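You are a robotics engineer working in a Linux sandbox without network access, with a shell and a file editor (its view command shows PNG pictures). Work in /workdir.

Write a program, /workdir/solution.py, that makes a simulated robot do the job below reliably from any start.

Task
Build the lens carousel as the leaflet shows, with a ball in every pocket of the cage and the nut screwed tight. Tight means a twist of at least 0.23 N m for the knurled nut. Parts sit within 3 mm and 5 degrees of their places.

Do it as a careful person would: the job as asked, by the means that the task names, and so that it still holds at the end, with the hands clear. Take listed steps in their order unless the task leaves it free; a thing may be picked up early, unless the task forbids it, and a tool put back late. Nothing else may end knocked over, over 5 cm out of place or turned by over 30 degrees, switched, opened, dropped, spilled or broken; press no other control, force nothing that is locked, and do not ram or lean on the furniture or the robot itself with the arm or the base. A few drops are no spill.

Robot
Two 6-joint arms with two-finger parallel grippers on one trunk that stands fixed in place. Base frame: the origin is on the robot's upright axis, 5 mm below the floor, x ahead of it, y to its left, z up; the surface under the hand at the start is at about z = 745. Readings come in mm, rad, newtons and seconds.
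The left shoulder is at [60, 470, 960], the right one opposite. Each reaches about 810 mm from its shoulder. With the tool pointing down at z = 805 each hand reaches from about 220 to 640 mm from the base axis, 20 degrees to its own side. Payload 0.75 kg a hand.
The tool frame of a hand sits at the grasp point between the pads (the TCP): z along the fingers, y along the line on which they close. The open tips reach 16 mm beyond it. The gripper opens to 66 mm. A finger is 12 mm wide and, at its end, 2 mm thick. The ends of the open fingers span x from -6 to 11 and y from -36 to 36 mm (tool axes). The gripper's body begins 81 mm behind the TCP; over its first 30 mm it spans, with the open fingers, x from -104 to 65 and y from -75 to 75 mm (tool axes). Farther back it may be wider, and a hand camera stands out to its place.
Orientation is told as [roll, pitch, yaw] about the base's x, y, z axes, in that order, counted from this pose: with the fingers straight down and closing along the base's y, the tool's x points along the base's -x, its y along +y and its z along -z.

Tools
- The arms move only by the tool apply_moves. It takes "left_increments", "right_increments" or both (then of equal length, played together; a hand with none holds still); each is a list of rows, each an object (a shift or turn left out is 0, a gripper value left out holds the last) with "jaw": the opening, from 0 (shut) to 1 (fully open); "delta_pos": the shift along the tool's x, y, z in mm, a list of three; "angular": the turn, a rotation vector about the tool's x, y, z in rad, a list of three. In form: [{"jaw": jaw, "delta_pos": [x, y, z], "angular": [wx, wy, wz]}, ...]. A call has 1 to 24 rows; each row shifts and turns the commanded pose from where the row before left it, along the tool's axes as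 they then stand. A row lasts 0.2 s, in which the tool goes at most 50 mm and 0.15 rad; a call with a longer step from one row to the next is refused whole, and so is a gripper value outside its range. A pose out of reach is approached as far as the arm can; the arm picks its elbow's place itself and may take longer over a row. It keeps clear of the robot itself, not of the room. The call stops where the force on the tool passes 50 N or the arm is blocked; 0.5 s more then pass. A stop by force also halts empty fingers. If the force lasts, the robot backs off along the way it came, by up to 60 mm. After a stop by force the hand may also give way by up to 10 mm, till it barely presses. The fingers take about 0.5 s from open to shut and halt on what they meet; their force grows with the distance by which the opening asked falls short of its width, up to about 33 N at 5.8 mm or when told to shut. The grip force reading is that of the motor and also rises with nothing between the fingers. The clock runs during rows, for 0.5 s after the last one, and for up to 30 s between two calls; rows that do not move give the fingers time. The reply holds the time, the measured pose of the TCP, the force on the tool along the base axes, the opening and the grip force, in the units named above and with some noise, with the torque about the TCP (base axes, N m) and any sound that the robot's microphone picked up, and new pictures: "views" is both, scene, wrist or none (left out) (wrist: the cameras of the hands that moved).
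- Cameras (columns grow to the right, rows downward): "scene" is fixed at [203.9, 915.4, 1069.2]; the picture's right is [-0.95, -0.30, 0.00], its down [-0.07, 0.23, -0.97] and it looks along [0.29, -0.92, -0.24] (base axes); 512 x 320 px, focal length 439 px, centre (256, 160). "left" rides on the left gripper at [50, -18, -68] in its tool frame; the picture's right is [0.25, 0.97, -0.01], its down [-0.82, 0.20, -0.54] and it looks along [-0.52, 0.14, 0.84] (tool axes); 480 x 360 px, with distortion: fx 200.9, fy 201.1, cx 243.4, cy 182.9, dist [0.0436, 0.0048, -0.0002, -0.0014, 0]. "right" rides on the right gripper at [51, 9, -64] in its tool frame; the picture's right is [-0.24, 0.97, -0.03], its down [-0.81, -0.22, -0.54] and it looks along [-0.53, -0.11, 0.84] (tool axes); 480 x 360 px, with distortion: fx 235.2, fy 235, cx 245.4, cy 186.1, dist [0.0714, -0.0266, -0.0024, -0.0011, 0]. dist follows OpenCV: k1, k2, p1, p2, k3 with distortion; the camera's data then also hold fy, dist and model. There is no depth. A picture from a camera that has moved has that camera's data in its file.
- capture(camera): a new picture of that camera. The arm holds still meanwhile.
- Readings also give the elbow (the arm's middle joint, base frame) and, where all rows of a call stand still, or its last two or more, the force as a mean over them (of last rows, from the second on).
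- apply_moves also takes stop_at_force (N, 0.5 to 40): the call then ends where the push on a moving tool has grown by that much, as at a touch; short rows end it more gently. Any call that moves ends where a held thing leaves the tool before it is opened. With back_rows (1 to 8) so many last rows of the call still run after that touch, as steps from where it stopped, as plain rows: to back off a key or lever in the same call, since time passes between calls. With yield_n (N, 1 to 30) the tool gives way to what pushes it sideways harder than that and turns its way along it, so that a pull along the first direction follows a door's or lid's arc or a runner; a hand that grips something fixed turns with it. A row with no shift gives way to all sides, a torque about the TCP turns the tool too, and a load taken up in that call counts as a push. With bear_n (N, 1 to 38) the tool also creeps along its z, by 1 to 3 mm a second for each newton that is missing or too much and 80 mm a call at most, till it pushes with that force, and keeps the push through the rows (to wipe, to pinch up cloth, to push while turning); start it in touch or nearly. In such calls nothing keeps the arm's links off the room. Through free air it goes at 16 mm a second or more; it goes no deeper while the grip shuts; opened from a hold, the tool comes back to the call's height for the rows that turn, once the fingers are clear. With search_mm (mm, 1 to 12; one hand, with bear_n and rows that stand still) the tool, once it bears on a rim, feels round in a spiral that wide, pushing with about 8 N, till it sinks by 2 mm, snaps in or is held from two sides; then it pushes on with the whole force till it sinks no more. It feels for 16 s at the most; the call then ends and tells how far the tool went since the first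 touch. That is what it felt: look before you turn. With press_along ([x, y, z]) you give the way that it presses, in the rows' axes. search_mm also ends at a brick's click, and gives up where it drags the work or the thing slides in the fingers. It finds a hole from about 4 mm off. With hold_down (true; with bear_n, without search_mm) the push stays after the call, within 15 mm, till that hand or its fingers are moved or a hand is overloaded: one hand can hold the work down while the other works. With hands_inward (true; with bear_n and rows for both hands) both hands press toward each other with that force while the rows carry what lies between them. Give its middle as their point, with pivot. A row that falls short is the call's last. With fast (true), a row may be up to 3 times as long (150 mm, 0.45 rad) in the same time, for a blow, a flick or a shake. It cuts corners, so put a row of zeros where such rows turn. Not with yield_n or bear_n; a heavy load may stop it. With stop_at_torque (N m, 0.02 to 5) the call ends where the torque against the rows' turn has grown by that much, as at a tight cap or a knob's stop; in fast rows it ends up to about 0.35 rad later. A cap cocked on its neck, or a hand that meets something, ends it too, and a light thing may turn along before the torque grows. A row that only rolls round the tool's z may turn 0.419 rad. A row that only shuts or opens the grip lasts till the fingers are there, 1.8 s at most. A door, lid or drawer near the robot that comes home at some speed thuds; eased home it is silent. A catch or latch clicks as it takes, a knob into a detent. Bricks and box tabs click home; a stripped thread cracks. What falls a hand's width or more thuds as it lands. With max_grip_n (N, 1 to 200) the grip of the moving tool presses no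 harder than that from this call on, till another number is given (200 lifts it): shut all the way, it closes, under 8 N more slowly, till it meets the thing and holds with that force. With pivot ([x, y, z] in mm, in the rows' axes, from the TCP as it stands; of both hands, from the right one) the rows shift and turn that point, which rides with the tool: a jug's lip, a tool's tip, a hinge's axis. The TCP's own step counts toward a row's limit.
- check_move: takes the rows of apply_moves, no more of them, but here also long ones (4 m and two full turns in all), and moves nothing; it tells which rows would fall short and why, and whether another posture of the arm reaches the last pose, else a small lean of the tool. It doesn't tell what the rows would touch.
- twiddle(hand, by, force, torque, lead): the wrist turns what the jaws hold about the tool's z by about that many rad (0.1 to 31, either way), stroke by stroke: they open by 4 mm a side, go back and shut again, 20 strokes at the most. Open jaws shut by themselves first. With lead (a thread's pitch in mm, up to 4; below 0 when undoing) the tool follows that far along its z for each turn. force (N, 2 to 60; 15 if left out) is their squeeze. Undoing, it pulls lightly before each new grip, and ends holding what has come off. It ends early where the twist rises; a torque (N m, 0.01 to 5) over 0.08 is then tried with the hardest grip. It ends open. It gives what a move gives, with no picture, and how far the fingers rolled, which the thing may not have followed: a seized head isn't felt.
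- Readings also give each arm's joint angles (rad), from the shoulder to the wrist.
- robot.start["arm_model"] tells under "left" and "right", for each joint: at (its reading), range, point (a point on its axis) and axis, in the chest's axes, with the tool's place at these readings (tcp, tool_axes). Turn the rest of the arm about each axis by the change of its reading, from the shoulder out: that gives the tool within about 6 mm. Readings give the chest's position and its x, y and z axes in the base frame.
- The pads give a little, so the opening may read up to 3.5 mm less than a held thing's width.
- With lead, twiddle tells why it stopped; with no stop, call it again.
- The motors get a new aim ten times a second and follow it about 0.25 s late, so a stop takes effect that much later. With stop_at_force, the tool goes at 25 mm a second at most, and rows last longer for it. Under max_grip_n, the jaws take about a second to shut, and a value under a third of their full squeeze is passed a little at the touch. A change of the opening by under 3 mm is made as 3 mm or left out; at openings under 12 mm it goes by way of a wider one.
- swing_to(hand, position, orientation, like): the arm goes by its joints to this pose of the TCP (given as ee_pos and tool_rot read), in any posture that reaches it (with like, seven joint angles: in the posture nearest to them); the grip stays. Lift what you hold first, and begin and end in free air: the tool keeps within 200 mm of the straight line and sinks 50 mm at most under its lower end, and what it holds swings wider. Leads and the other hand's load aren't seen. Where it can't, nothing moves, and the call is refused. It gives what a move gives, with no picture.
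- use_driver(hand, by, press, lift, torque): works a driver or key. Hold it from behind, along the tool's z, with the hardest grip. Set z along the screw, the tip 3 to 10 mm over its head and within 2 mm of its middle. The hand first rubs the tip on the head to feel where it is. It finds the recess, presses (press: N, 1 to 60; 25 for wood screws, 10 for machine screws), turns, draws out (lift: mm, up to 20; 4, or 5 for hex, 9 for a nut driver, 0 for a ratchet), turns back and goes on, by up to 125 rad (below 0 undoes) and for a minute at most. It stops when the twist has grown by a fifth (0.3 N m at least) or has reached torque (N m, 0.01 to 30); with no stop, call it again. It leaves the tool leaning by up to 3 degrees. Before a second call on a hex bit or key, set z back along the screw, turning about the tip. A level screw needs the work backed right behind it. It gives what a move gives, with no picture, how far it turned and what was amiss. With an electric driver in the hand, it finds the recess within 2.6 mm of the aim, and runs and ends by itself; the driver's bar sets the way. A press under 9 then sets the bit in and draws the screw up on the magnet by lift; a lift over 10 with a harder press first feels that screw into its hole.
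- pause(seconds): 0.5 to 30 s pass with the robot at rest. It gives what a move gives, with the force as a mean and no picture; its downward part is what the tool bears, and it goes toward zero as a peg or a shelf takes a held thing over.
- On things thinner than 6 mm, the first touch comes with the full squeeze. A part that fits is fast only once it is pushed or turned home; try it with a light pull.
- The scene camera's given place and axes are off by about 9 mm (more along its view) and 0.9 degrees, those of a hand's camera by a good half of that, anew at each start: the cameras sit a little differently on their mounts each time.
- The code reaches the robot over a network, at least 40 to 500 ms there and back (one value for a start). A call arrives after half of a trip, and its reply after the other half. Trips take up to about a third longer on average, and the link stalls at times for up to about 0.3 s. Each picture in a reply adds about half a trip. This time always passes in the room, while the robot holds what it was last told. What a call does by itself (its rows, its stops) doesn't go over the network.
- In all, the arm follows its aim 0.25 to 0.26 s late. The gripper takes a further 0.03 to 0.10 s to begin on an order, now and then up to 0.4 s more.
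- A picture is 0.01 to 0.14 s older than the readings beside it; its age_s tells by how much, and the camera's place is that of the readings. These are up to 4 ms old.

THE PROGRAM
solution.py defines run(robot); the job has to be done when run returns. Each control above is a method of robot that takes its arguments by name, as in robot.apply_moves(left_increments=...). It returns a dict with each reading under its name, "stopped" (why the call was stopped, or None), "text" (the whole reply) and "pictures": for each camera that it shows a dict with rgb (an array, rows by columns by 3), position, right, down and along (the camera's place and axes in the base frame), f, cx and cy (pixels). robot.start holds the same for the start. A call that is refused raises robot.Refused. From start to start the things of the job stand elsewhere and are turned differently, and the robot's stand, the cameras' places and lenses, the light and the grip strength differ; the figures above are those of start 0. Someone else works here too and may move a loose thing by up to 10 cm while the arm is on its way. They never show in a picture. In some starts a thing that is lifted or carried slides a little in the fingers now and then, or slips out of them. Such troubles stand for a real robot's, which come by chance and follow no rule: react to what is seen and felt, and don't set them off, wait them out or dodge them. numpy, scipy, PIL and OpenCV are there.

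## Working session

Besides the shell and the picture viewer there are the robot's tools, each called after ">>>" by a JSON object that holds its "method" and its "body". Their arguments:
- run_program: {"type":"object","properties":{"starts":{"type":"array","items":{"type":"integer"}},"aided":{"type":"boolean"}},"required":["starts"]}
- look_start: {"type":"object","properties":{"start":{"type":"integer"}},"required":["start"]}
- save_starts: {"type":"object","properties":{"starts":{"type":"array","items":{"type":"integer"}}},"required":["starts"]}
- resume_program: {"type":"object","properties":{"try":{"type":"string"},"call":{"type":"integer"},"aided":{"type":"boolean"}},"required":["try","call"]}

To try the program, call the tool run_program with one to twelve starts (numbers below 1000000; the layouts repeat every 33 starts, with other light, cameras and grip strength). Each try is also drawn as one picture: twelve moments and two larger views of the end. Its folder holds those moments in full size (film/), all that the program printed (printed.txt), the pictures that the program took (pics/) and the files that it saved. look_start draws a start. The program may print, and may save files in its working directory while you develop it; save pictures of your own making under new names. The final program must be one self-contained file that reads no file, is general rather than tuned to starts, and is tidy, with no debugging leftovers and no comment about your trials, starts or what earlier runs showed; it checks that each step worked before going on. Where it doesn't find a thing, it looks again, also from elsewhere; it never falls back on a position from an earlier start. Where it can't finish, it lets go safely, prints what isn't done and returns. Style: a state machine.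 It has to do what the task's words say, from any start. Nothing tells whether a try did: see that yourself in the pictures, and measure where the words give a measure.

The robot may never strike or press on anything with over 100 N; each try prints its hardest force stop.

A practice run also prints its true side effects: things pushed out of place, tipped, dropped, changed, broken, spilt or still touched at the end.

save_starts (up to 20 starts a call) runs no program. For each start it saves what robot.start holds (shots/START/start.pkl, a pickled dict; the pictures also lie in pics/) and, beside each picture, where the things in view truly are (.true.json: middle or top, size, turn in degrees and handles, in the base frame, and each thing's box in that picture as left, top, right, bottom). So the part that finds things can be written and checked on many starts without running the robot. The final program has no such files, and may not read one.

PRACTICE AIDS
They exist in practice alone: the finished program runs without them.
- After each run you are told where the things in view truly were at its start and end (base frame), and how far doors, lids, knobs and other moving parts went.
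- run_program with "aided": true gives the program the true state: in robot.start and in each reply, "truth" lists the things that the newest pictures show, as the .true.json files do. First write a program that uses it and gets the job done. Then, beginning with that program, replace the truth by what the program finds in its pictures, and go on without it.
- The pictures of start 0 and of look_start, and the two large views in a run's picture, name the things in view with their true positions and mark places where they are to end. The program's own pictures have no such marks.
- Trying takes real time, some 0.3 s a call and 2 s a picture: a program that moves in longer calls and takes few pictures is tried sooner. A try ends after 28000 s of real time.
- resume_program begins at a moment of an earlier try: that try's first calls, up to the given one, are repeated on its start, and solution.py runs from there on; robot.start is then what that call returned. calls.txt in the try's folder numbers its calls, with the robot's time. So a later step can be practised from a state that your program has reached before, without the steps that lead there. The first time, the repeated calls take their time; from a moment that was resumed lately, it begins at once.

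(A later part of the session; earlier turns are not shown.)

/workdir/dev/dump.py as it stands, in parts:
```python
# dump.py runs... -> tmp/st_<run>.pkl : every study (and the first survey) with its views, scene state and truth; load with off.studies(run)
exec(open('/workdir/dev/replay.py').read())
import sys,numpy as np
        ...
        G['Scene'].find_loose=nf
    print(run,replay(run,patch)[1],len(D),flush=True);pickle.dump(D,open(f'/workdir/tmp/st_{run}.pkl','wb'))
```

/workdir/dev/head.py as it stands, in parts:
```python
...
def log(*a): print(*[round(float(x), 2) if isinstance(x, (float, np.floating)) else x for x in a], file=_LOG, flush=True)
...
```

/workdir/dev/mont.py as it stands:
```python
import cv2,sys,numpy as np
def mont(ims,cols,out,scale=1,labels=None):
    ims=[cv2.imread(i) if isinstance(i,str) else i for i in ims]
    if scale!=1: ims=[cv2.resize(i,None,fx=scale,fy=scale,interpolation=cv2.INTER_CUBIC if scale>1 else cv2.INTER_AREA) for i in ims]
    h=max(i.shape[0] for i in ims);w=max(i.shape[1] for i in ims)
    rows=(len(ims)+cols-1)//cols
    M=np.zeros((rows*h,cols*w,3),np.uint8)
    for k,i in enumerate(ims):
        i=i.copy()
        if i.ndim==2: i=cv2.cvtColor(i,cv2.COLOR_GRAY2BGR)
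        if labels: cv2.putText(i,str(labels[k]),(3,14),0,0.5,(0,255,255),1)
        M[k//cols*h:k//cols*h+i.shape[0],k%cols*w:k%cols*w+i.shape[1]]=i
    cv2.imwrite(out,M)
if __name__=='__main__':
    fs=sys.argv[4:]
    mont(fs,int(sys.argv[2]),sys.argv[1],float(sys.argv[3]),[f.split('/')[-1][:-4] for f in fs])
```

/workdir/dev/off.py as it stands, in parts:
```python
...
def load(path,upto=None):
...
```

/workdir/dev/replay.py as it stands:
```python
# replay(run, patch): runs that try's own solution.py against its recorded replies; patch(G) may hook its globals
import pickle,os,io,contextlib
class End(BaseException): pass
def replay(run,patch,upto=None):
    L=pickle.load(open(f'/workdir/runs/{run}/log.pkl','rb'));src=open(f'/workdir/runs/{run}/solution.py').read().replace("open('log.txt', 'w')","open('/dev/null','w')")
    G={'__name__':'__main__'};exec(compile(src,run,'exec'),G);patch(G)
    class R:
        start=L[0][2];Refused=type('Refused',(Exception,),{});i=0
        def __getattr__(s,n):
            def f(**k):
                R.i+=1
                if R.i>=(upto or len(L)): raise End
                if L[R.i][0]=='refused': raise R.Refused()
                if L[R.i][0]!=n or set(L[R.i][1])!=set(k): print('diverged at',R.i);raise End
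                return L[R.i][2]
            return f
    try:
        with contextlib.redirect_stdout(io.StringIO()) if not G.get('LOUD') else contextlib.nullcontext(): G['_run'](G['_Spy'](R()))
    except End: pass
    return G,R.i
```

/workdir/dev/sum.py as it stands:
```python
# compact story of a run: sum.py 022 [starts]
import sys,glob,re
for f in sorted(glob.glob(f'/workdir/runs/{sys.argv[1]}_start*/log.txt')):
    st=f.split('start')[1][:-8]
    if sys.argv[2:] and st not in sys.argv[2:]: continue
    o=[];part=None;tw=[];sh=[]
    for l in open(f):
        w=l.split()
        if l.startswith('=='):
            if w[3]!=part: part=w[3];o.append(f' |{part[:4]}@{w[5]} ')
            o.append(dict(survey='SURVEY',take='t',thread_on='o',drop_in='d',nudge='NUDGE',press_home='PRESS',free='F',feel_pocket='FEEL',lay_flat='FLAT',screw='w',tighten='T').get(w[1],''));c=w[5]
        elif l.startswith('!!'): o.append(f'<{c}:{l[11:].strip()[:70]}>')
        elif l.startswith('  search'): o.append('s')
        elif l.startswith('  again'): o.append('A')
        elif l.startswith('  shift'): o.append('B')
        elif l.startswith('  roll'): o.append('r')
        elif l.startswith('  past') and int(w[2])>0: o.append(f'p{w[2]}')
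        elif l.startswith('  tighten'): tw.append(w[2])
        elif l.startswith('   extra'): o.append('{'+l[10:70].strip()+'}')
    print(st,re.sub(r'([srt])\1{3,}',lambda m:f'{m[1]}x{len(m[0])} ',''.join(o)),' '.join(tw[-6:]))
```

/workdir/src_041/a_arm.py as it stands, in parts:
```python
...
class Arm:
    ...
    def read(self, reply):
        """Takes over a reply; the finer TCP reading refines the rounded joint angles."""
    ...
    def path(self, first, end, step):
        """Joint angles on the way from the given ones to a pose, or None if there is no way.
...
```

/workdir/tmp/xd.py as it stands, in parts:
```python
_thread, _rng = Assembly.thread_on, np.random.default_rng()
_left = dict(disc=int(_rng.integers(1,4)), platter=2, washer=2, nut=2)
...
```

>>> {"method": "run_program", "body": {"starts": [34,36,39,42,45,49,53,58], "aided": true}}

```text
start 34: the program ran to its end; ended at 827 s after 532 calls; force stops 0; side effects: none; picture: runs/043_start34/film.png
truly, at the start (base frame, mm): spindle base middle [432.0, 71.0, 788.0], turned -33.0 degrees; grooved race middle [464.0, -134.0, 765.0], turned -96.0 degrees; bronze bush middle [280.0, -207.0, 776.0], turned -78.0 degrees; ball cage middle [318.0, -122.0, 760.0], turned -76.0 degrees; steel ball middle [333.0, 395.0, 762.0], turned -166.0 degrees; steel ball middle [481.0, 252.0, 762.0], turned 3.0 degrees; steel ball middle [568.0, 295.0, 762.0], turned 49.0 degrees; steel ball middle [359.0, 330.0, 762.0], turned 54.0 degrees; steel ball middle [323.0, 296.0, 762.0], turned 21.0 degrees; steel ball middle [374.0, 249.0, 762.0], turned -4.0 degrees; steel ball middle [546.0, 262.0, 762.0], turned 95.0 degrees; steel ball middle [537.0, 224.0, 762.0], turned -75.0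 degrees; steel ball middle [449.0, 251.0, 762.0], turned -176.0 degrees; thrust disc middle [449.0, -287.0, 759.0], turned -113.0 degrees; acacia platter middle [463.0, 365.0, 767.0], turned -147.0 degrees; brass washer middle [329.0, -312.0, 762.0], turned -96.0 degrees
truly, at the end (base frame, mm): spindle base middle [434.0, 70.0, 788.0], turned -33.0 degrees; grooved race middle [434.0, 70.0, 765.0], turned -44.0 degrees; bronze bush middle [435.0, 70.0, 791.0], turned -108.0 degrees; ball cage middle [434.0, 71.0, 775.0], turned -57.0 degrees; steel ball middle [399.0, 38.0, 774.0], turned -111.0 degrees; steel ball middle [429.0, 23.0, 774.0], turned -95.0 degrees; thrust disc middle [436.0, 71.0, 789.0], turned -70.0 degrees; acacia platter middle [462.0, 143.0, 810.0], turned -176.0 degrees; brass washer middle [328.0, -312.0, 762.0], turned -96.0 degrees; knurled nut middle [279.0, -335.0, 762.0], turned 19.0 degrees; platter board middle [433.0, 346.0, 752.0], turned -99.0 degrees; bearing board middle [383.0, -204.0, 756.0], turned -96.0 degrees
Setback with the disc in thread_on: DROP 108
Setback with the platter in thread_on: DROP 70
Not done: the platter is not in place; the washer is not in place; the nut is not in place; the nut is not tight

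start 36: the program ran to its end; ended at 1128 s after 682 calls; force stops 0; side effects: none; picture: runs/043_start36/film.png
truly, at the start (base frame, mm): spindle base middle [491.0, -1.0, 792.0], turned -42.0 degrees; grooved race middle [503.0, -212.0, 769.0], turned 112.0 degrees; bronze bush middle [288.0, -279.0, 781.0], turned 93.0 degrees; ball cage middle [553.0, -420.0, 765.0], turned -12.0 degrees; steel ball middle [352.0, 418.0, 766.0], turned 60.0 degrees; steel ball middle [386.0, 341.0, 766.0], turned -50.0 degrees; steel ball middle [367.0, 288.0, 766.0], turned 128.0 degrees; steel ball middle [320.0, 172.0, 766.0], turned 137.0 degrees; steel ball middle [365.0, 260.0, 766.0], turned -177.0 degrees; steel ball middle [382.0, 179.0, 766.0], turned 4.0 degrees; steel ball middle [345.0, 221.0, 766.0], turned -139.0 degrees; steel ball middle [523.0, 137.0, 766.0], turned 158.0 degrees; steel ball middle [624.0, 217.0, 757.0], turned -67.0 degrees; thrust disc middle [363.0, -194.0, 764.0], turned 7.0 degrees; acacia platter middle [491.0, 286.0, 771.0], turned -90.0 degrees; brass washer middle [377.0, -380.0, 767.0], turned -75.0 degrees
truly, at the end (base frame, mm): spindle base middle [391.0, 30.0, 792.0], turned -69.0 degrees; grooved race middle [390.0, 30.0, 769.0], turned -177.0 degrees; bronze bush middle [391.0, 30.0, 795.0], turned 78.0 degrees; ball cage middle [390.0, 30.0, 779.0], turned 45.0 degrees; steel ball middle [402.0, -16.0, 779.0], turned 71.0 degrees; steel ball middle [370.0, -13.0, 779.0], turned 54.0 degrees; thrust disc middle [390.0, 30.0, 793.0], turned 28.0 degrees; acacia platter middle [429.0, 90.0, 814.0], turned -120.0 degrees; brass washer middle [376.0, -384.0, 767.0], turned -75.0 degrees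; knurled nut middle [332.0, -392.0, 766.0], turned -60.0 degrees; bearing board middle [428.0, -278.0, 760.0], turned -95.0 degrees; platter board middle [463.0, 270.0, 757.0], turned -98.0 degrees
Setback with the disc in thread_on: DROP 161
Setback with the disc in thread_on: DROP 71
Setback with the disc in thread_on: DROP 79
Setback with the platter in thread_on: DROP 64
Not done: the platter is not in place; the washer is not in place; the nut is not in place; the nut is not tight

start 39: the program ran to its end; ended at 874 s after 607 calls; force stops 0; side effects: none; picture: runs/043_start39/film.png
truly, at the start (base frame, mm): spindle base middle [450.0, 158.0, 774.0], turned -90.0 degrees; grooved race middle [494.0, -42.0, 753.0], turned -95.0 degrees; bronze bush middle [309.0, -179.0, 764.0], turned 125.0 degrees; ball cage middle [539.0, -235.0, 749.0], turned -18.0 degrees; steel ball middle [317.0, 513.0, 750.0], turned 149.0 degrees; steel ball middle [347.0, 363.0, 750.0], turned -108.0 degrees; steel ball middle [311.0, 409.0, 750.0], turned 111.0 degrees; steel ball middle [329.0, 383.0, 750.0], turned -2.0 degrees; steel ball middle [338.0, 326.0, 750.0], turned -92.0 degrees; steel ball middle [370.0, 300.0, 750.0], turned -105.0 degrees; steel ball middle [494.0, 345.0, 750.0], turned -21.0 degrees; steel ball middle [453.0, 345.0, 750.0], turned -23.0 degrees; steel ball middle [580.0, 411.0, 742.0], turned 21.0 degrees; thrust disc middle [362.0, -35.0, 748.0], turned 62.0 degrees; acacia platter middle [443.0, 461.0, 755.0], turned -49.0 degrees; brass washer middle [385.0, -204.0, 751.0], turned -72.0 degrees
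truly, at the end (base frame, mm): spindle base middle [316.0, 131.0, 774.0], turned -87.0 degrees; grooved race middle [316.0, 131.0, 753.0], turned -94.0 degrees; bronze bush middle [316.0, 131.0, 777.0], turned 164.0 degrees; ball cage middle [316.0, 132.0, 762.0], turned 22.0 degrees; thrust disc middle [317.0, 131.0, 775.0], turned 70.0 degrees; acacia platter middle [353.0, 181.0, 789.0], turned -89.0 degrees; brass washer middle [384.0, -202.0, 751.0], turned -72.0 degrees; knurled nut middle [316.0, -225.0, 750.0], turned 160.0 degrees; platter board middle [427.0, 433.0, 742.0], turned -82.0 degrees
Setback with the disc in thread_on: DROP 150
Setback with the platter in thread_on: DROP 178
Setback with the platter in thread_on: DROP 62
Not done: the platter is not in place; the washer is not in place; the nut is not in place; the nut is not tight

start 42: the program ran to its end; ended at 1782 s after 1117 calls; force stops 0; side effects: none; picture: runs/043_start42/film.png
truly, at the start (base frame, mm): spindle base middle [515.0, 72.0, 790.0], turned -80.0 degrees; grooved race middle [559.0, -153.0, 768.0], turned 85.0 degrees; bronze bush middle [353.0, -200.0, 779.0], turned 69.0 degrees; ball cage middle [427.0, -116.0, 763.0], turned -112.0 degrees; steel ball middle [334.0, 421.0, 765.0], turned -90.0 degrees; steel ball middle [357.0, 405.0, 765.0], turned 68.0 degrees; steel ball middle [345.0, 324.0, 765.0], turned -68.0 degrees; steel ball middle [341.0, 258.0, 771.0], turned -27.0 degrees; steel ball middle [598.0, 248.0, 765.0], turned 133.0 degrees; steel ball middle [563.0, 255.0, 765.0], turned -23.0 degrees; steel ball middle [475.0, 210.0, 765.0], turned 107.0 degrees; steel ball middle [624.0, 318.0, 755.0], turned 157.0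 degrees; steel ball middle [593.0, 376.0, 765.0], turned -22.0 degrees; thrust disc middle [570.0, -344.0, 762.0], turned 6.0 degrees; acacia platter middle [480.0, 359.0, 770.0], turned -40.0 degrees; brass washer middle [407.0, -301.0, 765.0], turned -120.0 degrees
truly, at the end (base frame, mm): spindle base middle [366.0, 81.0, 790.0], turned -78.0 degrees; grooved race middle [366.0, 82.0, 768.0], turned 80.0 degrees; ball cage middle [366.0, 81.0, 778.0], turned -97.0 degrees; acacia platter middle [367.0, 82.0, 801.0], turned -80.0 degrees; brass washer middle [366.0, 82.0, 818.0], turned -96.0 degrees; knurled nut middle [375.0, -85.0, 765.0], turned 11.0 degrees; platter board middle [453.0, 339.0, 756.0], turned -89.0 degrees; bearing board middle [476.0, -206.0, 759.0], turned -105.0 degrees
Setback with the disc in thread_on: DROP 184
Setback with the disc in thread_on: DROP 87
Setback with the disc in thread_on: DROP 58
Setback with the platter in thread_on: DROP 149
Setback with the platter in thread_on: DROP 137
Setback with the washer in thread_on: DROP 140
Setback with the washer in thread_on: DROP 114
Setback with the nut in thread_on: DROP 117
Not done: the nut is not in place; the nut is not tight

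start 45: the program ran to its end; ended at 1516 s after 1132 calls; force stops 0; side effects: none; picture: runs/043_start45/film.png
truly, at the start (base frame, mm): spindle base middle [485.0, 40.0, 788.0], turned -163.0 degrees; grooved race middle [557.0, -165.0, 766.0], turned -60.0 degrees; bronze bush middle [445.0, -284.0, 777.0], turned -130.0 degrees; ball cage middle [684.0, -296.0, 758.0], turned 45.0 degrees; steel ball middle [256.0, 390.0, 767.0], turned -77.0 degrees; steel ball middle [537.0, 227.0, 763.0], turned 29.0 degrees; steel ball middle [276.0, 299.0, 767.0], turned -77.0 degrees; steel ball middle [385.0, 193.0, 763.0], turned -3.0 degrees; steel ball middle [266.0, 344.0, 767.0], turned -178.0 degrees; steel ball middle [521.0, 337.0, 763.0], turned 42.0 degrees; steel ball middle [527.0, 278.0, 763.0], turned 122.0 degrees; steel ball middle [431.0, 202.0, 763.0], turned -174.0 degrees; steel ball middle [500.0, 195.0, 763.0], turned 20.0 degrees; thrust disc middle [426.0, -191.0, 760.0], turned -165.0 degrees; acacia platter middle [409.0, 335.0, 767.0], turned 64.0 degrees; brass washer middle [490.0, -359.0, 763.0], turned -95.0 degrees
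truly, at the end (base frame, mm): spindle base middle [401.0, 58.0, 788.0], turned -163.0 degrees; grooved race middle [401.0, 58.0, 766.0], turned -79.0 degrees; ball cage middle [401.0, 58.0, 775.0], turned 92.0 degrees; acacia platter middle [401.0, 58.0, 798.0], turned -7.0 degrees; brass washer middle [400.0, 57.0, 814.0], turned -89.0 degrees; knurled nut middle [401.0, 58.0, 824.0], turned -69.0 degrees; platter board middle [389.0, 307.0, 754.0], turned -77.0 degrees; bearing board middle [507.0, -245.0, 757.0], turned -78.0 degrees
Setback with the race in thread_on: stopped in row 6 (right hand): the held thing left the tool; the commanded pose is now the measured one
Setback with the disc in thread_on: DROP 142
Setback with the disc in thread_on: DROP 66
Setback with the disc in take: stopped in row 3 (right hand): the held thing left the tool; the commanded pose is now the measured one
Setback with the disc in take: the fingers do not get down beside the disc
Setback with the platter in thread_on: DROP 122
Setback with the platter in thread_on: stopped in row 3 (left hand): the held thing left the tool; the commanded pose is now the measured one
Setback with the platter in thread_on: stopped in row 3 (left hand): the held thing left the tool; the commanded pose is now the measured one
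Setback with the washer in thread_on: DROP 85
Setback with the washer in thread_on: DROP 81
Setback with the nut in thread_on: DROP 67
Setback with the nut in thread_on: DROP 31
Setback with the nut in lay_flat: the right hand is held up
Setback with the nut in recover: the right hand is held up
The carousel is built and the nut is tightened to 0.35 N m.

start 49: the program ran to its end; ended at 1623 s after 1180 calls; force stops 0; side effects: none; picture: runs/043_start49/film.png
truly, at the start (base frame, mm): spindle base middle [522.0, 19.0, 782.0], turned -83.0 degrees; grooved race middle [527.0, -189.0, 761.0], turned -84.0 degrees; bronze bush middle [368.0, -320.0, 771.0], turned 112.0 degrees; ball cage middle [585.0, -336.0, 756.0], turned -100.0 degrees; steel ball middle [347.0, 391.0, 758.0], turned 91.0 degrees; steel ball middle [358.0, 338.0, 758.0], turned 155.0 degrees; steel ball middle [363.0, 278.0, 758.0], turned -55.0 degrees; steel ball middle [347.0, 244.0, 762.0], turned -86.0 degrees; steel ball middle [355.0, 185.0, 758.0], turned -111.0 degrees; steel ball middle [395.0, 165.0, 762.0], turned -86.0 degrees; steel ball middle [552.0, 194.0, 758.0], turned -84.0 degrees; steel ball middle [587.0, 226.0, 758.0], turned 66.0 degrees; steel ball middle [342.0, 133.0, 749.0], turned -85.0 degrees; thrust disc middle [390.0, -186.0, 756.0], turned -149.0 degrees; acacia platter middle [476.0, 304.0, 763.0], turned -40.0 degrees; knurled nut middle [309.0, -348.0, 751.0], turned 65.0 degrees
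truly, at the end (base frame, mm): spindle base middle [405.0, 50.0, 782.0], turned -78.0 degrees; grooved race middle [404.0, 50.0, 761.0], turned -28.0 degrees; ball cage middle [405.0, 51.0, 770.0], turned -112.0 degrees; acacia platter middle [405.0, 51.0, 792.0], turned -39.0 degrees; brass washer middle [405.0, 51.0, 808.0], turned 134.0 degrees; knurled nut middle [405.0, 50.0, 817.0], turned -10.0 degrees; platter board middle [452.0, 283.0, 750.0], turned -86.0 degrees; bearing board middle [455.0, -256.0, 753.0], turned -90.0 degrees
Setback with the cage in take: stopped in row 4 (right hand): the held thing left the tool; the commanded pose is now the measured one
Setback with the disc in thread_on: DROP 165
Setback with the platter in thread_on: DROP 183
Setback with the platter in thread_on: DROP 73
Setback with the washer in thread_on: DROP 139
Setback with the washer in thread_on: DROP 58
Setback with the nut in thread_on: DROP 137
Setback with the nut in thread_on: DROP 31
Setback with the nut in lay_flat: the right hand is held up
Setback with the nut in recover: the right hand is held up
Setback with the carousel in tighten: stopped in row 1 (left hand): the held thing left the tool; the commanded pose is now the measured one
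The carousel is built and the nut is tightened to 0.35 N m.

start 53: the program ran to its end; ended at 1768 s after 1052 calls; force stops 0; side effects: none; picture: runs/043_start53/film.png
truly, at the start (base frame, mm): spindle base middle [501.0, 70.0, 778.0], turned -96.0 degrees; grooved race middle [551.0, -127.0, 756.0], turned -79.0 degrees; bronze bush middle [485.0, -206.0, 767.0], turned 19.0 degrees; ball cage middle [658.0, -268.0, 750.0], turned 42.0 degrees; steel ball middle [294.0, 268.0, 753.0], turned 102.0 degrees; steel ball middle [286.0, 236.0, 759.0], turned -9.0 degrees; steel ball middle [335.0, 157.0, 753.0], turned -158.0 degrees; steel ball middle [241.0, 377.0, 759.0], turned 88.0 degrees; steel ball middle [271.0, 201.0, 753.0], turned -44.0 degrees; steel ball middle [441.0, 233.0, 753.0], turned -119.0 degrees; steel ball middle [532.0, 222.0, 753.0], turned 104.0 degrees; steel ball middle [399.0, 188.0, 758.0], turned 165.0 degrees; steel ball middle [439.0, 190.0, 753.0], turned -164.0 degrees; thrust disc middle [415.0, -155.0, 751.0], turned 145.0 degrees; acacia platter middle [395.0, 330.0, 758.0], turned 129.0 degrees; brass washer middle [478.0, -322.0, 754.0], turned 84.0 degrees
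truly, at the end (base frame, mm): spindle base middle [398.0, 43.0, 778.0], turned -80.0 degrees; grooved race middle [399.0, 42.0, 756.0], turned -82.0 degrees; ball cage middle [399.0, 43.0, 766.0], turned 78.0 degrees; acacia platter middle [398.0, 44.0, 789.0], turned 94.0 degrees; brass washer middle [399.0, 42.0, 804.0], turned 77.0 degrees; knurled nut middle [394.0, -34.0, 796.0], turned 79.0 degrees; platter board middle [378.0, 303.0, 745.0], turned -73.0 degrees; bearing board middle [495.0, -212.0, 748.0], turned -78.0 degrees
Setback with the disc in thread_on: DROP 145
Setback with the platter in thread_on: DROP 158
Setback with the platter in thread_on: DROP 139
Setback with the washer in thread_on: DROP 110
Setback with the washer in thread_on: DROP 59
Setback with the nut in thread_on: DROP 167
Setback with the nut in thread_on: DROP 59
Not done: the nut is not in place; the nut is not tight

start 58: the program ran to its end; ended at 784 s after 596 calls; force stops 0; side effects: none; picture: runs/043_start58/film.png
truly, at the start (base frame, mm): spindle base middle [524.0, 30.0, 784.0], turned -62.0 degrees; grooved race middle [613.0, -174.0, 762.0], turned -92.0 degrees; bronze bush middle [536.0, -265.0, 773.0], turned 152.0 degrees; ball cage middle [637.0, -316.0, 757.0], turned 76.0 degrees; steel ball middle [358.0, 372.0, 759.0], turned 40.0 degrees; steel ball middle [395.0, 216.0, 759.0], turned -20.0 degrees; steel ball middle [333.0, 163.0, 759.0], turned 177.0 degrees; steel ball middle [531.0, 257.0, 759.0], turned -58.0 degrees; steel ball middle [481.0, 204.0, 759.0], turned 20.0 degrees; steel ball middle [431.0, 163.0, 765.0], turned 57.0 degrees; steel ball middle [404.0, 273.0, 759.0], turned -100.0 degrees; steel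 ball middle [560.0, 262.0, 759.0], turned 99.0 degrees; steel ball middle [372.0, 326.0, 759.0], turned 79.0 degrees; thrust disc middle [473.0, -201.0, 757.0], turned 26.0 degrees; acacia platter middle [536.0, 373.0, 764.0], turned -79.0 degrees; brass washer middle [535.0, -372.0, 759.0], turned 112.0 degrees
truly, at the end (base frame, mm): spindle base middle [408.0, 40.0, 784.0], turned -41.0 degrees; grooved race middle [408.0, 40.0, 762.0], turned -75.0 degrees; bronze bush middle [408.0, 39.0, 787.0], turned 167.0 degrees; ball cage middle [407.0, 39.0, 772.0], turned 119.0 degrees; thrust disc middle [408.0, 39.0, 785.0], turned 50.0 degrees; acacia platter middle [470.0, 79.0, 799.0], turned -109.0 degrees; knurled nut middle [456.0, -296.0, 759.0], turned -46.0 degrees; platter board middle [432.0, 287.0, 750.0], turned -86.0 degrees; bearing board middle [554.0, -259.0, 753.0], turned -79.0 degrees
Setback with the disc in thread_on: DROP 185
Setback with the platter in thread_on: DROP 138
Setback with the platter in thread_on: DROP 60
Not done: the platter is not in place; the washer is not in place; the nut is not in place; the nut is not tight
```

```bash
cd /workdir && python dev/sum.py 043 | sed 's/|race.*|disc/|disc/'; cat tmp/dump042.txt; (OMP_NUM_THREADS=1 nohup python dev/dump.py 043_start34 043_start36 043_start39 043_start58 > tmp/dump043a.txt 2>&1 &) ; (OMP_NUM_THREADS=1 nohup python dev/dump.py 043_start42 043_start53 043_start45 043_start49 > tmp/dump043b.txt 2>&1 &); python - <<'E'
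import pickle,sys,numpy as np
sys.path.insert(0,'/workdir/dev')
from mont import mont
import re
ims=[];lab=[]
for run,name in [('042_start36','cage'),('042_start39','cage'),('042_start42','cage'),('042_start53','cage'),('043_start34','platter'),('043_start36','platter'),('043_start39','platter'),('043_start58','platter'),('043_start42','nut'),('043_start53','nut'),('043_start45','nut'),('043_start49','nut')]:
    c=[int(l.split()[5]) for l in open(f'/workdir/runs/{run}/log.txt').read().rsplit('DROP',1)[1].splitlines() if l.startswith('==')][0]
    L=pickle.load(open(f'/workdir/runs/{run}/log.pkl','rb'))
    k=0
    for n,kw,o in L[c:]:
        if o.get('pictures'):
            t=[t for t in o.get('truth') or [] if t['name'].endswith(name)]
            if t:
                k+=1
                if k==2:
                    print(run,t[0]['centre'],t[0]['tilt'],t[0]['foot_top_z']);ims.append(list(o['pictures'].values())[0]['rgb'][...,::-1]);lab.append(run);break
mont(ims,4,'/workdir/tmp/m.png',0.8,lab)
E
```

```text
34  |None@1 SURVEY |disc@386 to<403:DROP 108>sto |plat@462 to<479:DROP 70>SURVEYSURVEY 
36  |None@1 SURVEY |disc@441 to<459:DROP 161>sto<496:DROP 71>sto<534:DROP 79>sx4 top1 |plat@611 to<629:DROP 64>SURVEYSURVEY 
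39  |None@1 SURVEY |disc@436 to<456:DROP 150>sto |plat@507 to<523:DROP 178>sto<553:DROP 62>SURVEYSURVEY 
42  |None@1 SURVEY |disc@426 to{'heard': 'thud'}}<444:DROP 184>sto<482:DROP 87>sto<522:DROP 58>sto |plat@577 to{'heard': 'thud'}}<593:DROP 149>sto<623:DROP 137>sto |wash@671 to<688:DROP 140>sto{'heard': 'thud'}}<725:DROP 114>stsstop1 |nut@791 to<804:DROP 117>sx18 SURVEYsx35 SURVEY 
45  |None@1 SURVEY |disc@463 to<480:DROP 142>sto<516:DROP 66>sx4 t<553:stopped in row 3 (right hand): the held thing left the tool; the comma>sx4 t<598:the fingers do not get down beside the disc>to |plat@657 to<676:DROP 122>sto<706:stopped in row 3 (left hand): the held thing left the tool; the comman>sto<733:stopped in row 3 (left hand): the held thing left the tool; the comman>sto |wash@778 to<795:DROP 85>sto<835:DROP 81>sto |nut@891 to<904:DROP 67>sto<934:DROP 31>stFLAT<964:the right hand is held up><968:the right hand is held up>stop1 |[]@1020 wrx7 wT 0.22 0.36 0.38 0.37 0.4 0.45
49  |None@1 SURVEY |disc@474 to<492:DROP 165>stop1 |plat@554 to<571:DROP 183>sto<603:DROP 73>sto |wash@656 to<673:DROP 139>sto<708:DROP 58>stop1 |nut@768 to<780:DROP 137>sto<814:DROP 31>stFLAT<849:the right hand is held up><853:the right hand is held up>stop1 |[]@905 wrx7 wT<974:stopped in row 1 (left hand): the held thing left the tool; the comman>wrwT 0.44 0.38 0.38 0.45 0.4 0.41
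53  |None@1 SURVEY |disc@404 to<421:DROP 145>sto |plat@478 to<496:DROP 158>sto<526:DROP 139>sto |wash@574 to<591:DROP 110>sto<633:DROP 59>stop1 |nut@684 to{'heard': 'thud'}}<703:DROP 167>sto<734:DROP 59>stsx16 SURVEYstsx33 SURVEY 
58  |None@1 SURVEY |disc@413 to<433:DROP 185>sto |plat@494 to<513:DROP 138>sto<543:DROP 60>SURVEYSURVEY 
042_start34 66 4
042_start36 85 5
042_start39 82 5
042_start42 124 11
042_start45 268 26
042_start49 82 5
042_start53 86 5
042_start58 83 5
042_start36 [366.0, -11.0, 830.0] 67 [763.0, 898.0]
042_start39 [339.0, 93.0, 778.0] 29 [736.0, 821.0]
042_start42 [412.0, 54.0, 795.0] 30 [752.0, 837.0]
042_start53 [431.0, 15.0, 781.0] 28 [737.0, 825.0]
043_start34 [462.0, 143.0, 810.0] 27 [740.0, 880.0]
043_start36 [429.0, 90.0, 814.0] 29 [758.0, 869.0]
043_start39 [353.0, 181.0, 789.0] 34 [715.0, 863.0]
043_start58 [465.0, 79.0, 800.0] 33 [722.0, 877.0]
043_start42 [375.0, -85.0, 765.0] 180 [756.0, 773.0]
043_start53 [394.0, -34.0, 796.0] 0 [788.0, 804.0]
```

View /workdir/tmp/m.png

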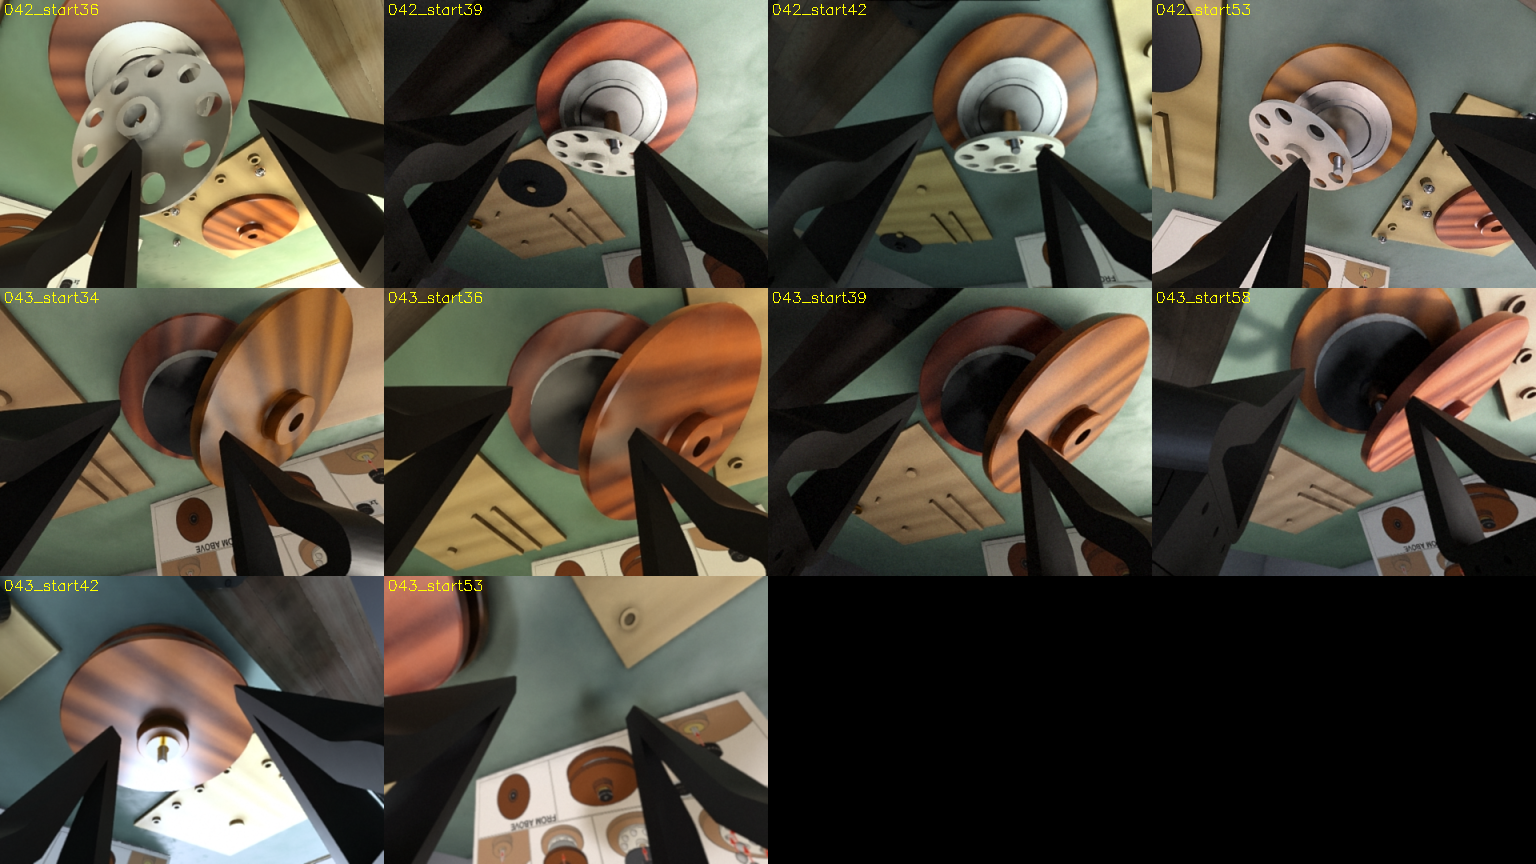

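```bash
cd /workdir; cat tmp/dump043*.txt; grep -v "   mv" runs/043_start53/log.txt | awk '/DROP 59/{n++} n>=2' | head -24 | cut -c1-220; python - <<'E'
import pickle,sys,numpy as np,cv2
sys.path.insert(0,'/workdir/dev')
from mont import mont
ims=[];lab=[]
for run,name,c in [('043_start42','nut',804),('043_start53','nut',734),('043_start45','nut',934),('043_start49','nut',814)]:
    L=pickle.load(open(f'/workdir/runs/{run}/log.pkl','rb'));k=0
    for i,(n,kw,o) in enumerate(L):
        if i>c and o.get('pictures'):
            t=[t for t in o.get('truth') or [] if t['name'].endswith(name)]
            if t and k<6:
                p=list(o['pictures'].values())[0];d=np.array(t[0]['centre'])-p['position'];u=[p['cx']+p['f']*(d@p['right'])/(d@p['along']),p['cy']+p['f']*(d@p['down'])/(d@p['along'])]
                if 30<u[0]<450 and 30<u[1]<330:
                    k+=1;ims.append(cv2.getRectSubPix((255*(p['rgb'][...,::-1]/255)**0.6).astype(np.uint8),(128,128),tuple(u)));lab.append(f"{run[-2:]} {i} t{t[0]['tilt']}")
    while k<6: k+=1;ims.append(ims[-1]*0);lab.append('')
mont(ims,6,'/workdir/tmp/m.png',2,lab)
E
```

```text
043_start34 445 35
043_start36 466 41
043_start39 464 40
043_start58 440 32
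043_start42 451 35
043_start53 428 32
043_start45 487 40
043_start49 500 42
!! TROUBLE DROP 59 
== recover right nut 1153.2 738
== inspect right nut 1154.4 739
  stack [403.4  44.8 734.7] moved [-2.   2.8  0. ] 0.73 [(398, 43, 736, 0, -80)]
  seat? nut [ 1.5  1.  -5.5] 0.0 0.29 0.07 []
== change_hands right nut 1161.0 744
== inspect left nut 1124.4 745
  stack [404.4  42.3 735.7] moved [ 1.  -2.5  1. ] 0.71 [(398, 43, 736, 0, -80)]
  seat? nut [ 1.8 -1.1 -4.8] 0.0 0.3 0.06 []
  stuck? [(array([-6.,  8.,  5.]), 0.08), (array([ -3.,   2., -10.]), 0.01)]
== fetch_base left nut 1172.5 749
== choose left nut 1172.5 749
== search left nut 1172.5 749
  search [417.6 -12.2 744.7] [([417.0, -51.0, 764.0], 0.67)] []
== choose left nut 1178.1 753
  costs [0.7534588229608135, 1.6054161849998296]
== sight_base right nut 1165.8 754
  stack [404.6  45.2 733.7] moved [ 0.2  2.9 -2. ] 0.69 [(398, 43, 736, 0, -80)]
== take right nut 1190.8 758
  close nut [405.6 -41.1 771.4] d [-11.1  10.    7.2] 0.0 0.05 lead 0.67 []
== choose right nut 1196.4 762
== search right nut 1196.4 762
  search [307.6 -12.2 742.7] [] []
== choose right nut 1201.5 766
```

View /workdir/tmp/m.png

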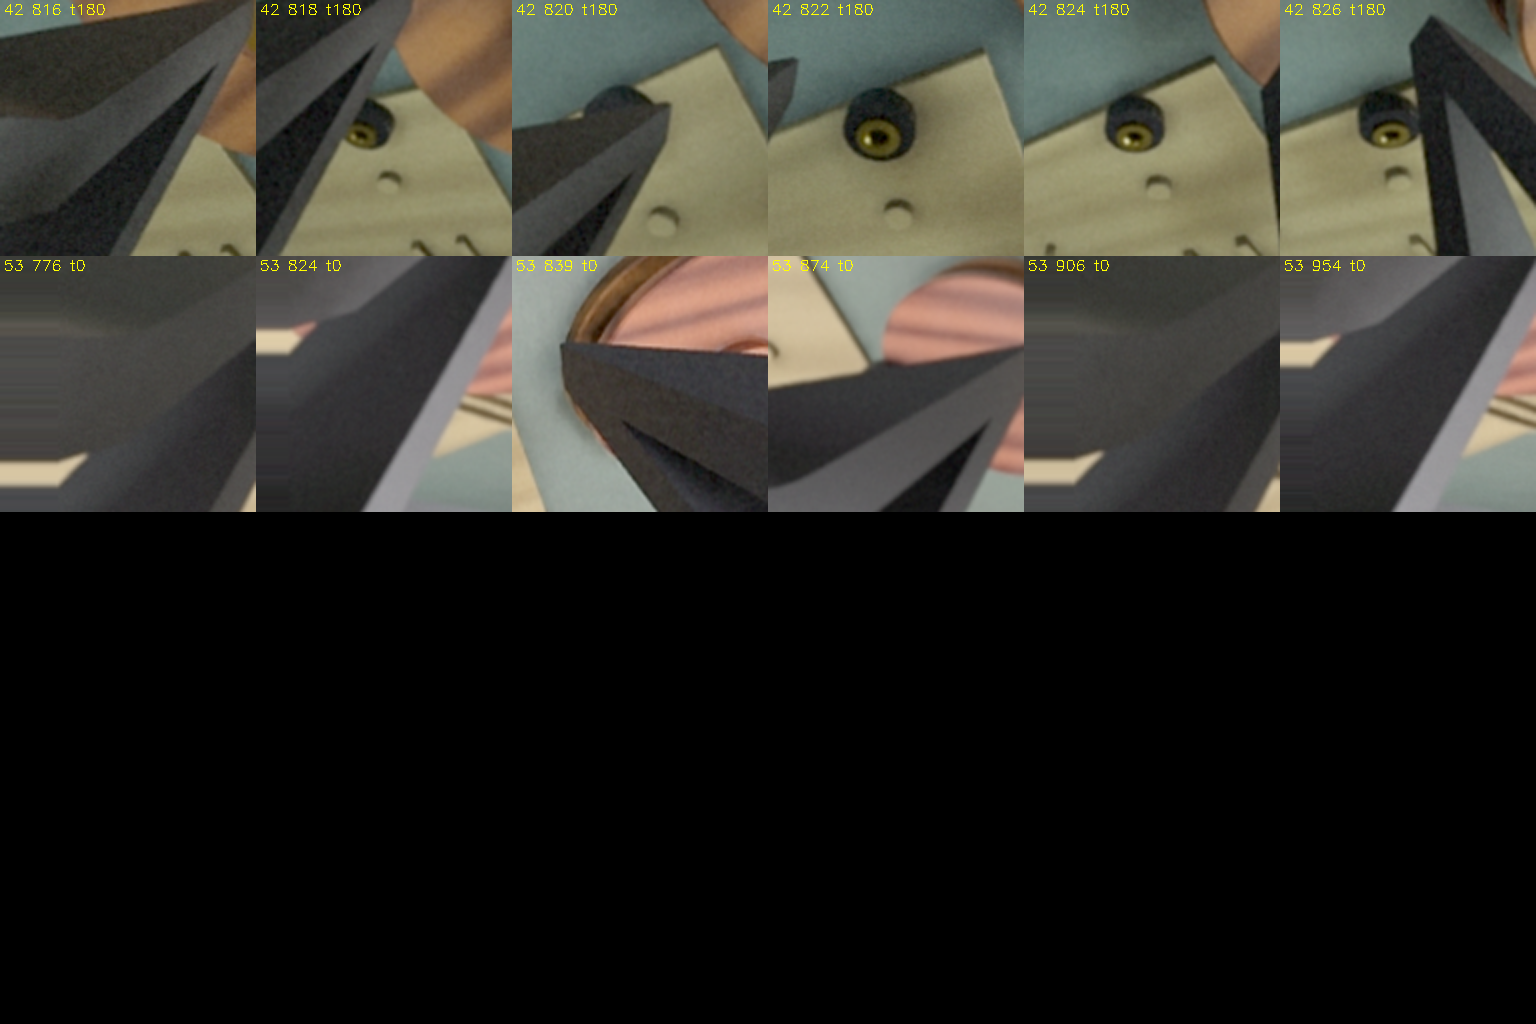

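```bash
cd /workdir && rm tmp/st_04[23]*.pkl; cat > dev/dump2.py <<'E'
# like dump.py, but for tries whose replay diverges: calibrates by replaying the survey, then takes the picture pairs and the state from the log
exec(open('/workdir/dev/replay.py').read())
import sys,re,numpy as np
for run in sys.argv[1:]:
    A=[]
    def patch(G):
        i0=G['Assembly'].__init__
        def ni(s,r): i0(s,r);A.append(s)
        G['Assembly'].__init__=ni
    G,_=replay(run,patch,42);a=A[0];s=a.scene;cams={h.arm.side:h.camera for h in a.hands}
    L=pickle.load(open(f'/workdir/runs/{run}/log.pkl','rb'));S=[];foot=s.base.foot;drop=None
    for l in open(f'/workdir/runs/{run}/log.txt'):
        w=l.split()
        if l.startswith('=='): S.append((w[1],w[3],int(w[5]),foot))
        if l.startswith('  stack') and float(l.split(']')[2].split()[0])>0.38: foot=np.array(l.split('[')[1].split(']')[0].split(),float)
    D=[];names=[k.name for k in G['SEATS']]
    for (st,kind,c,foot),nx in zip(S,S[1:]+[(0,0,len(L),0)]):
        if st not in ('inspect','take','search','sight_base','survey') or kind not in names or kind=='ball': continue
        V=[]
        for i in range(c,nx[2]):
            o=L[i][2]
            for h,p in (o.get('pictures') or {}).items():
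                cam=cams[h];cam.arm.read(o);v=G['View'](cam,p)
                V.append(dict(rgb=v.rgb,eye=v.eye,axes=v.axes,opening=v.opening,level=v.level,call=i,truth=o.get('truth') or [],side=h,cam={k:x for k,x in vars(cam).items() if k!='arm'}))
        stack=names[:names.index(kind)]
        if V: D.append(dict(state=st,point=None,views=V,scene=dict(base=('base',foot,s.size,np.eye(3),1),size=s.size,leaflet=s.leaflet,printed=s.printed,outline=s.outline,stack=stack,loose=[],cage_axes=np.eye(3),filled=np.full(9,'ball' in stack))))
    print(run,len(D),flush=True);pickle.dump(D,open(f'/workdir/tmp/st_{run}.pkl','wb'))
E
export OMP_NUM_THREADS=1; python dev/dump2.py $(cd runs; ls -d 042_*) > tmp/d1.txt 2>&1 & python dev/dump2.py $(cd runs; ls -d 043_*) 2>&1 | tail; wait; tail -3 tmp/d1.txt
```

```text
043_start34 22
043_start36 35
043_start39 26
043_start42 111
043_start45 87
043_start49 61
043_start53 106
043_start58 27
042_start49 72
042_start53 77
042_start58 25
```

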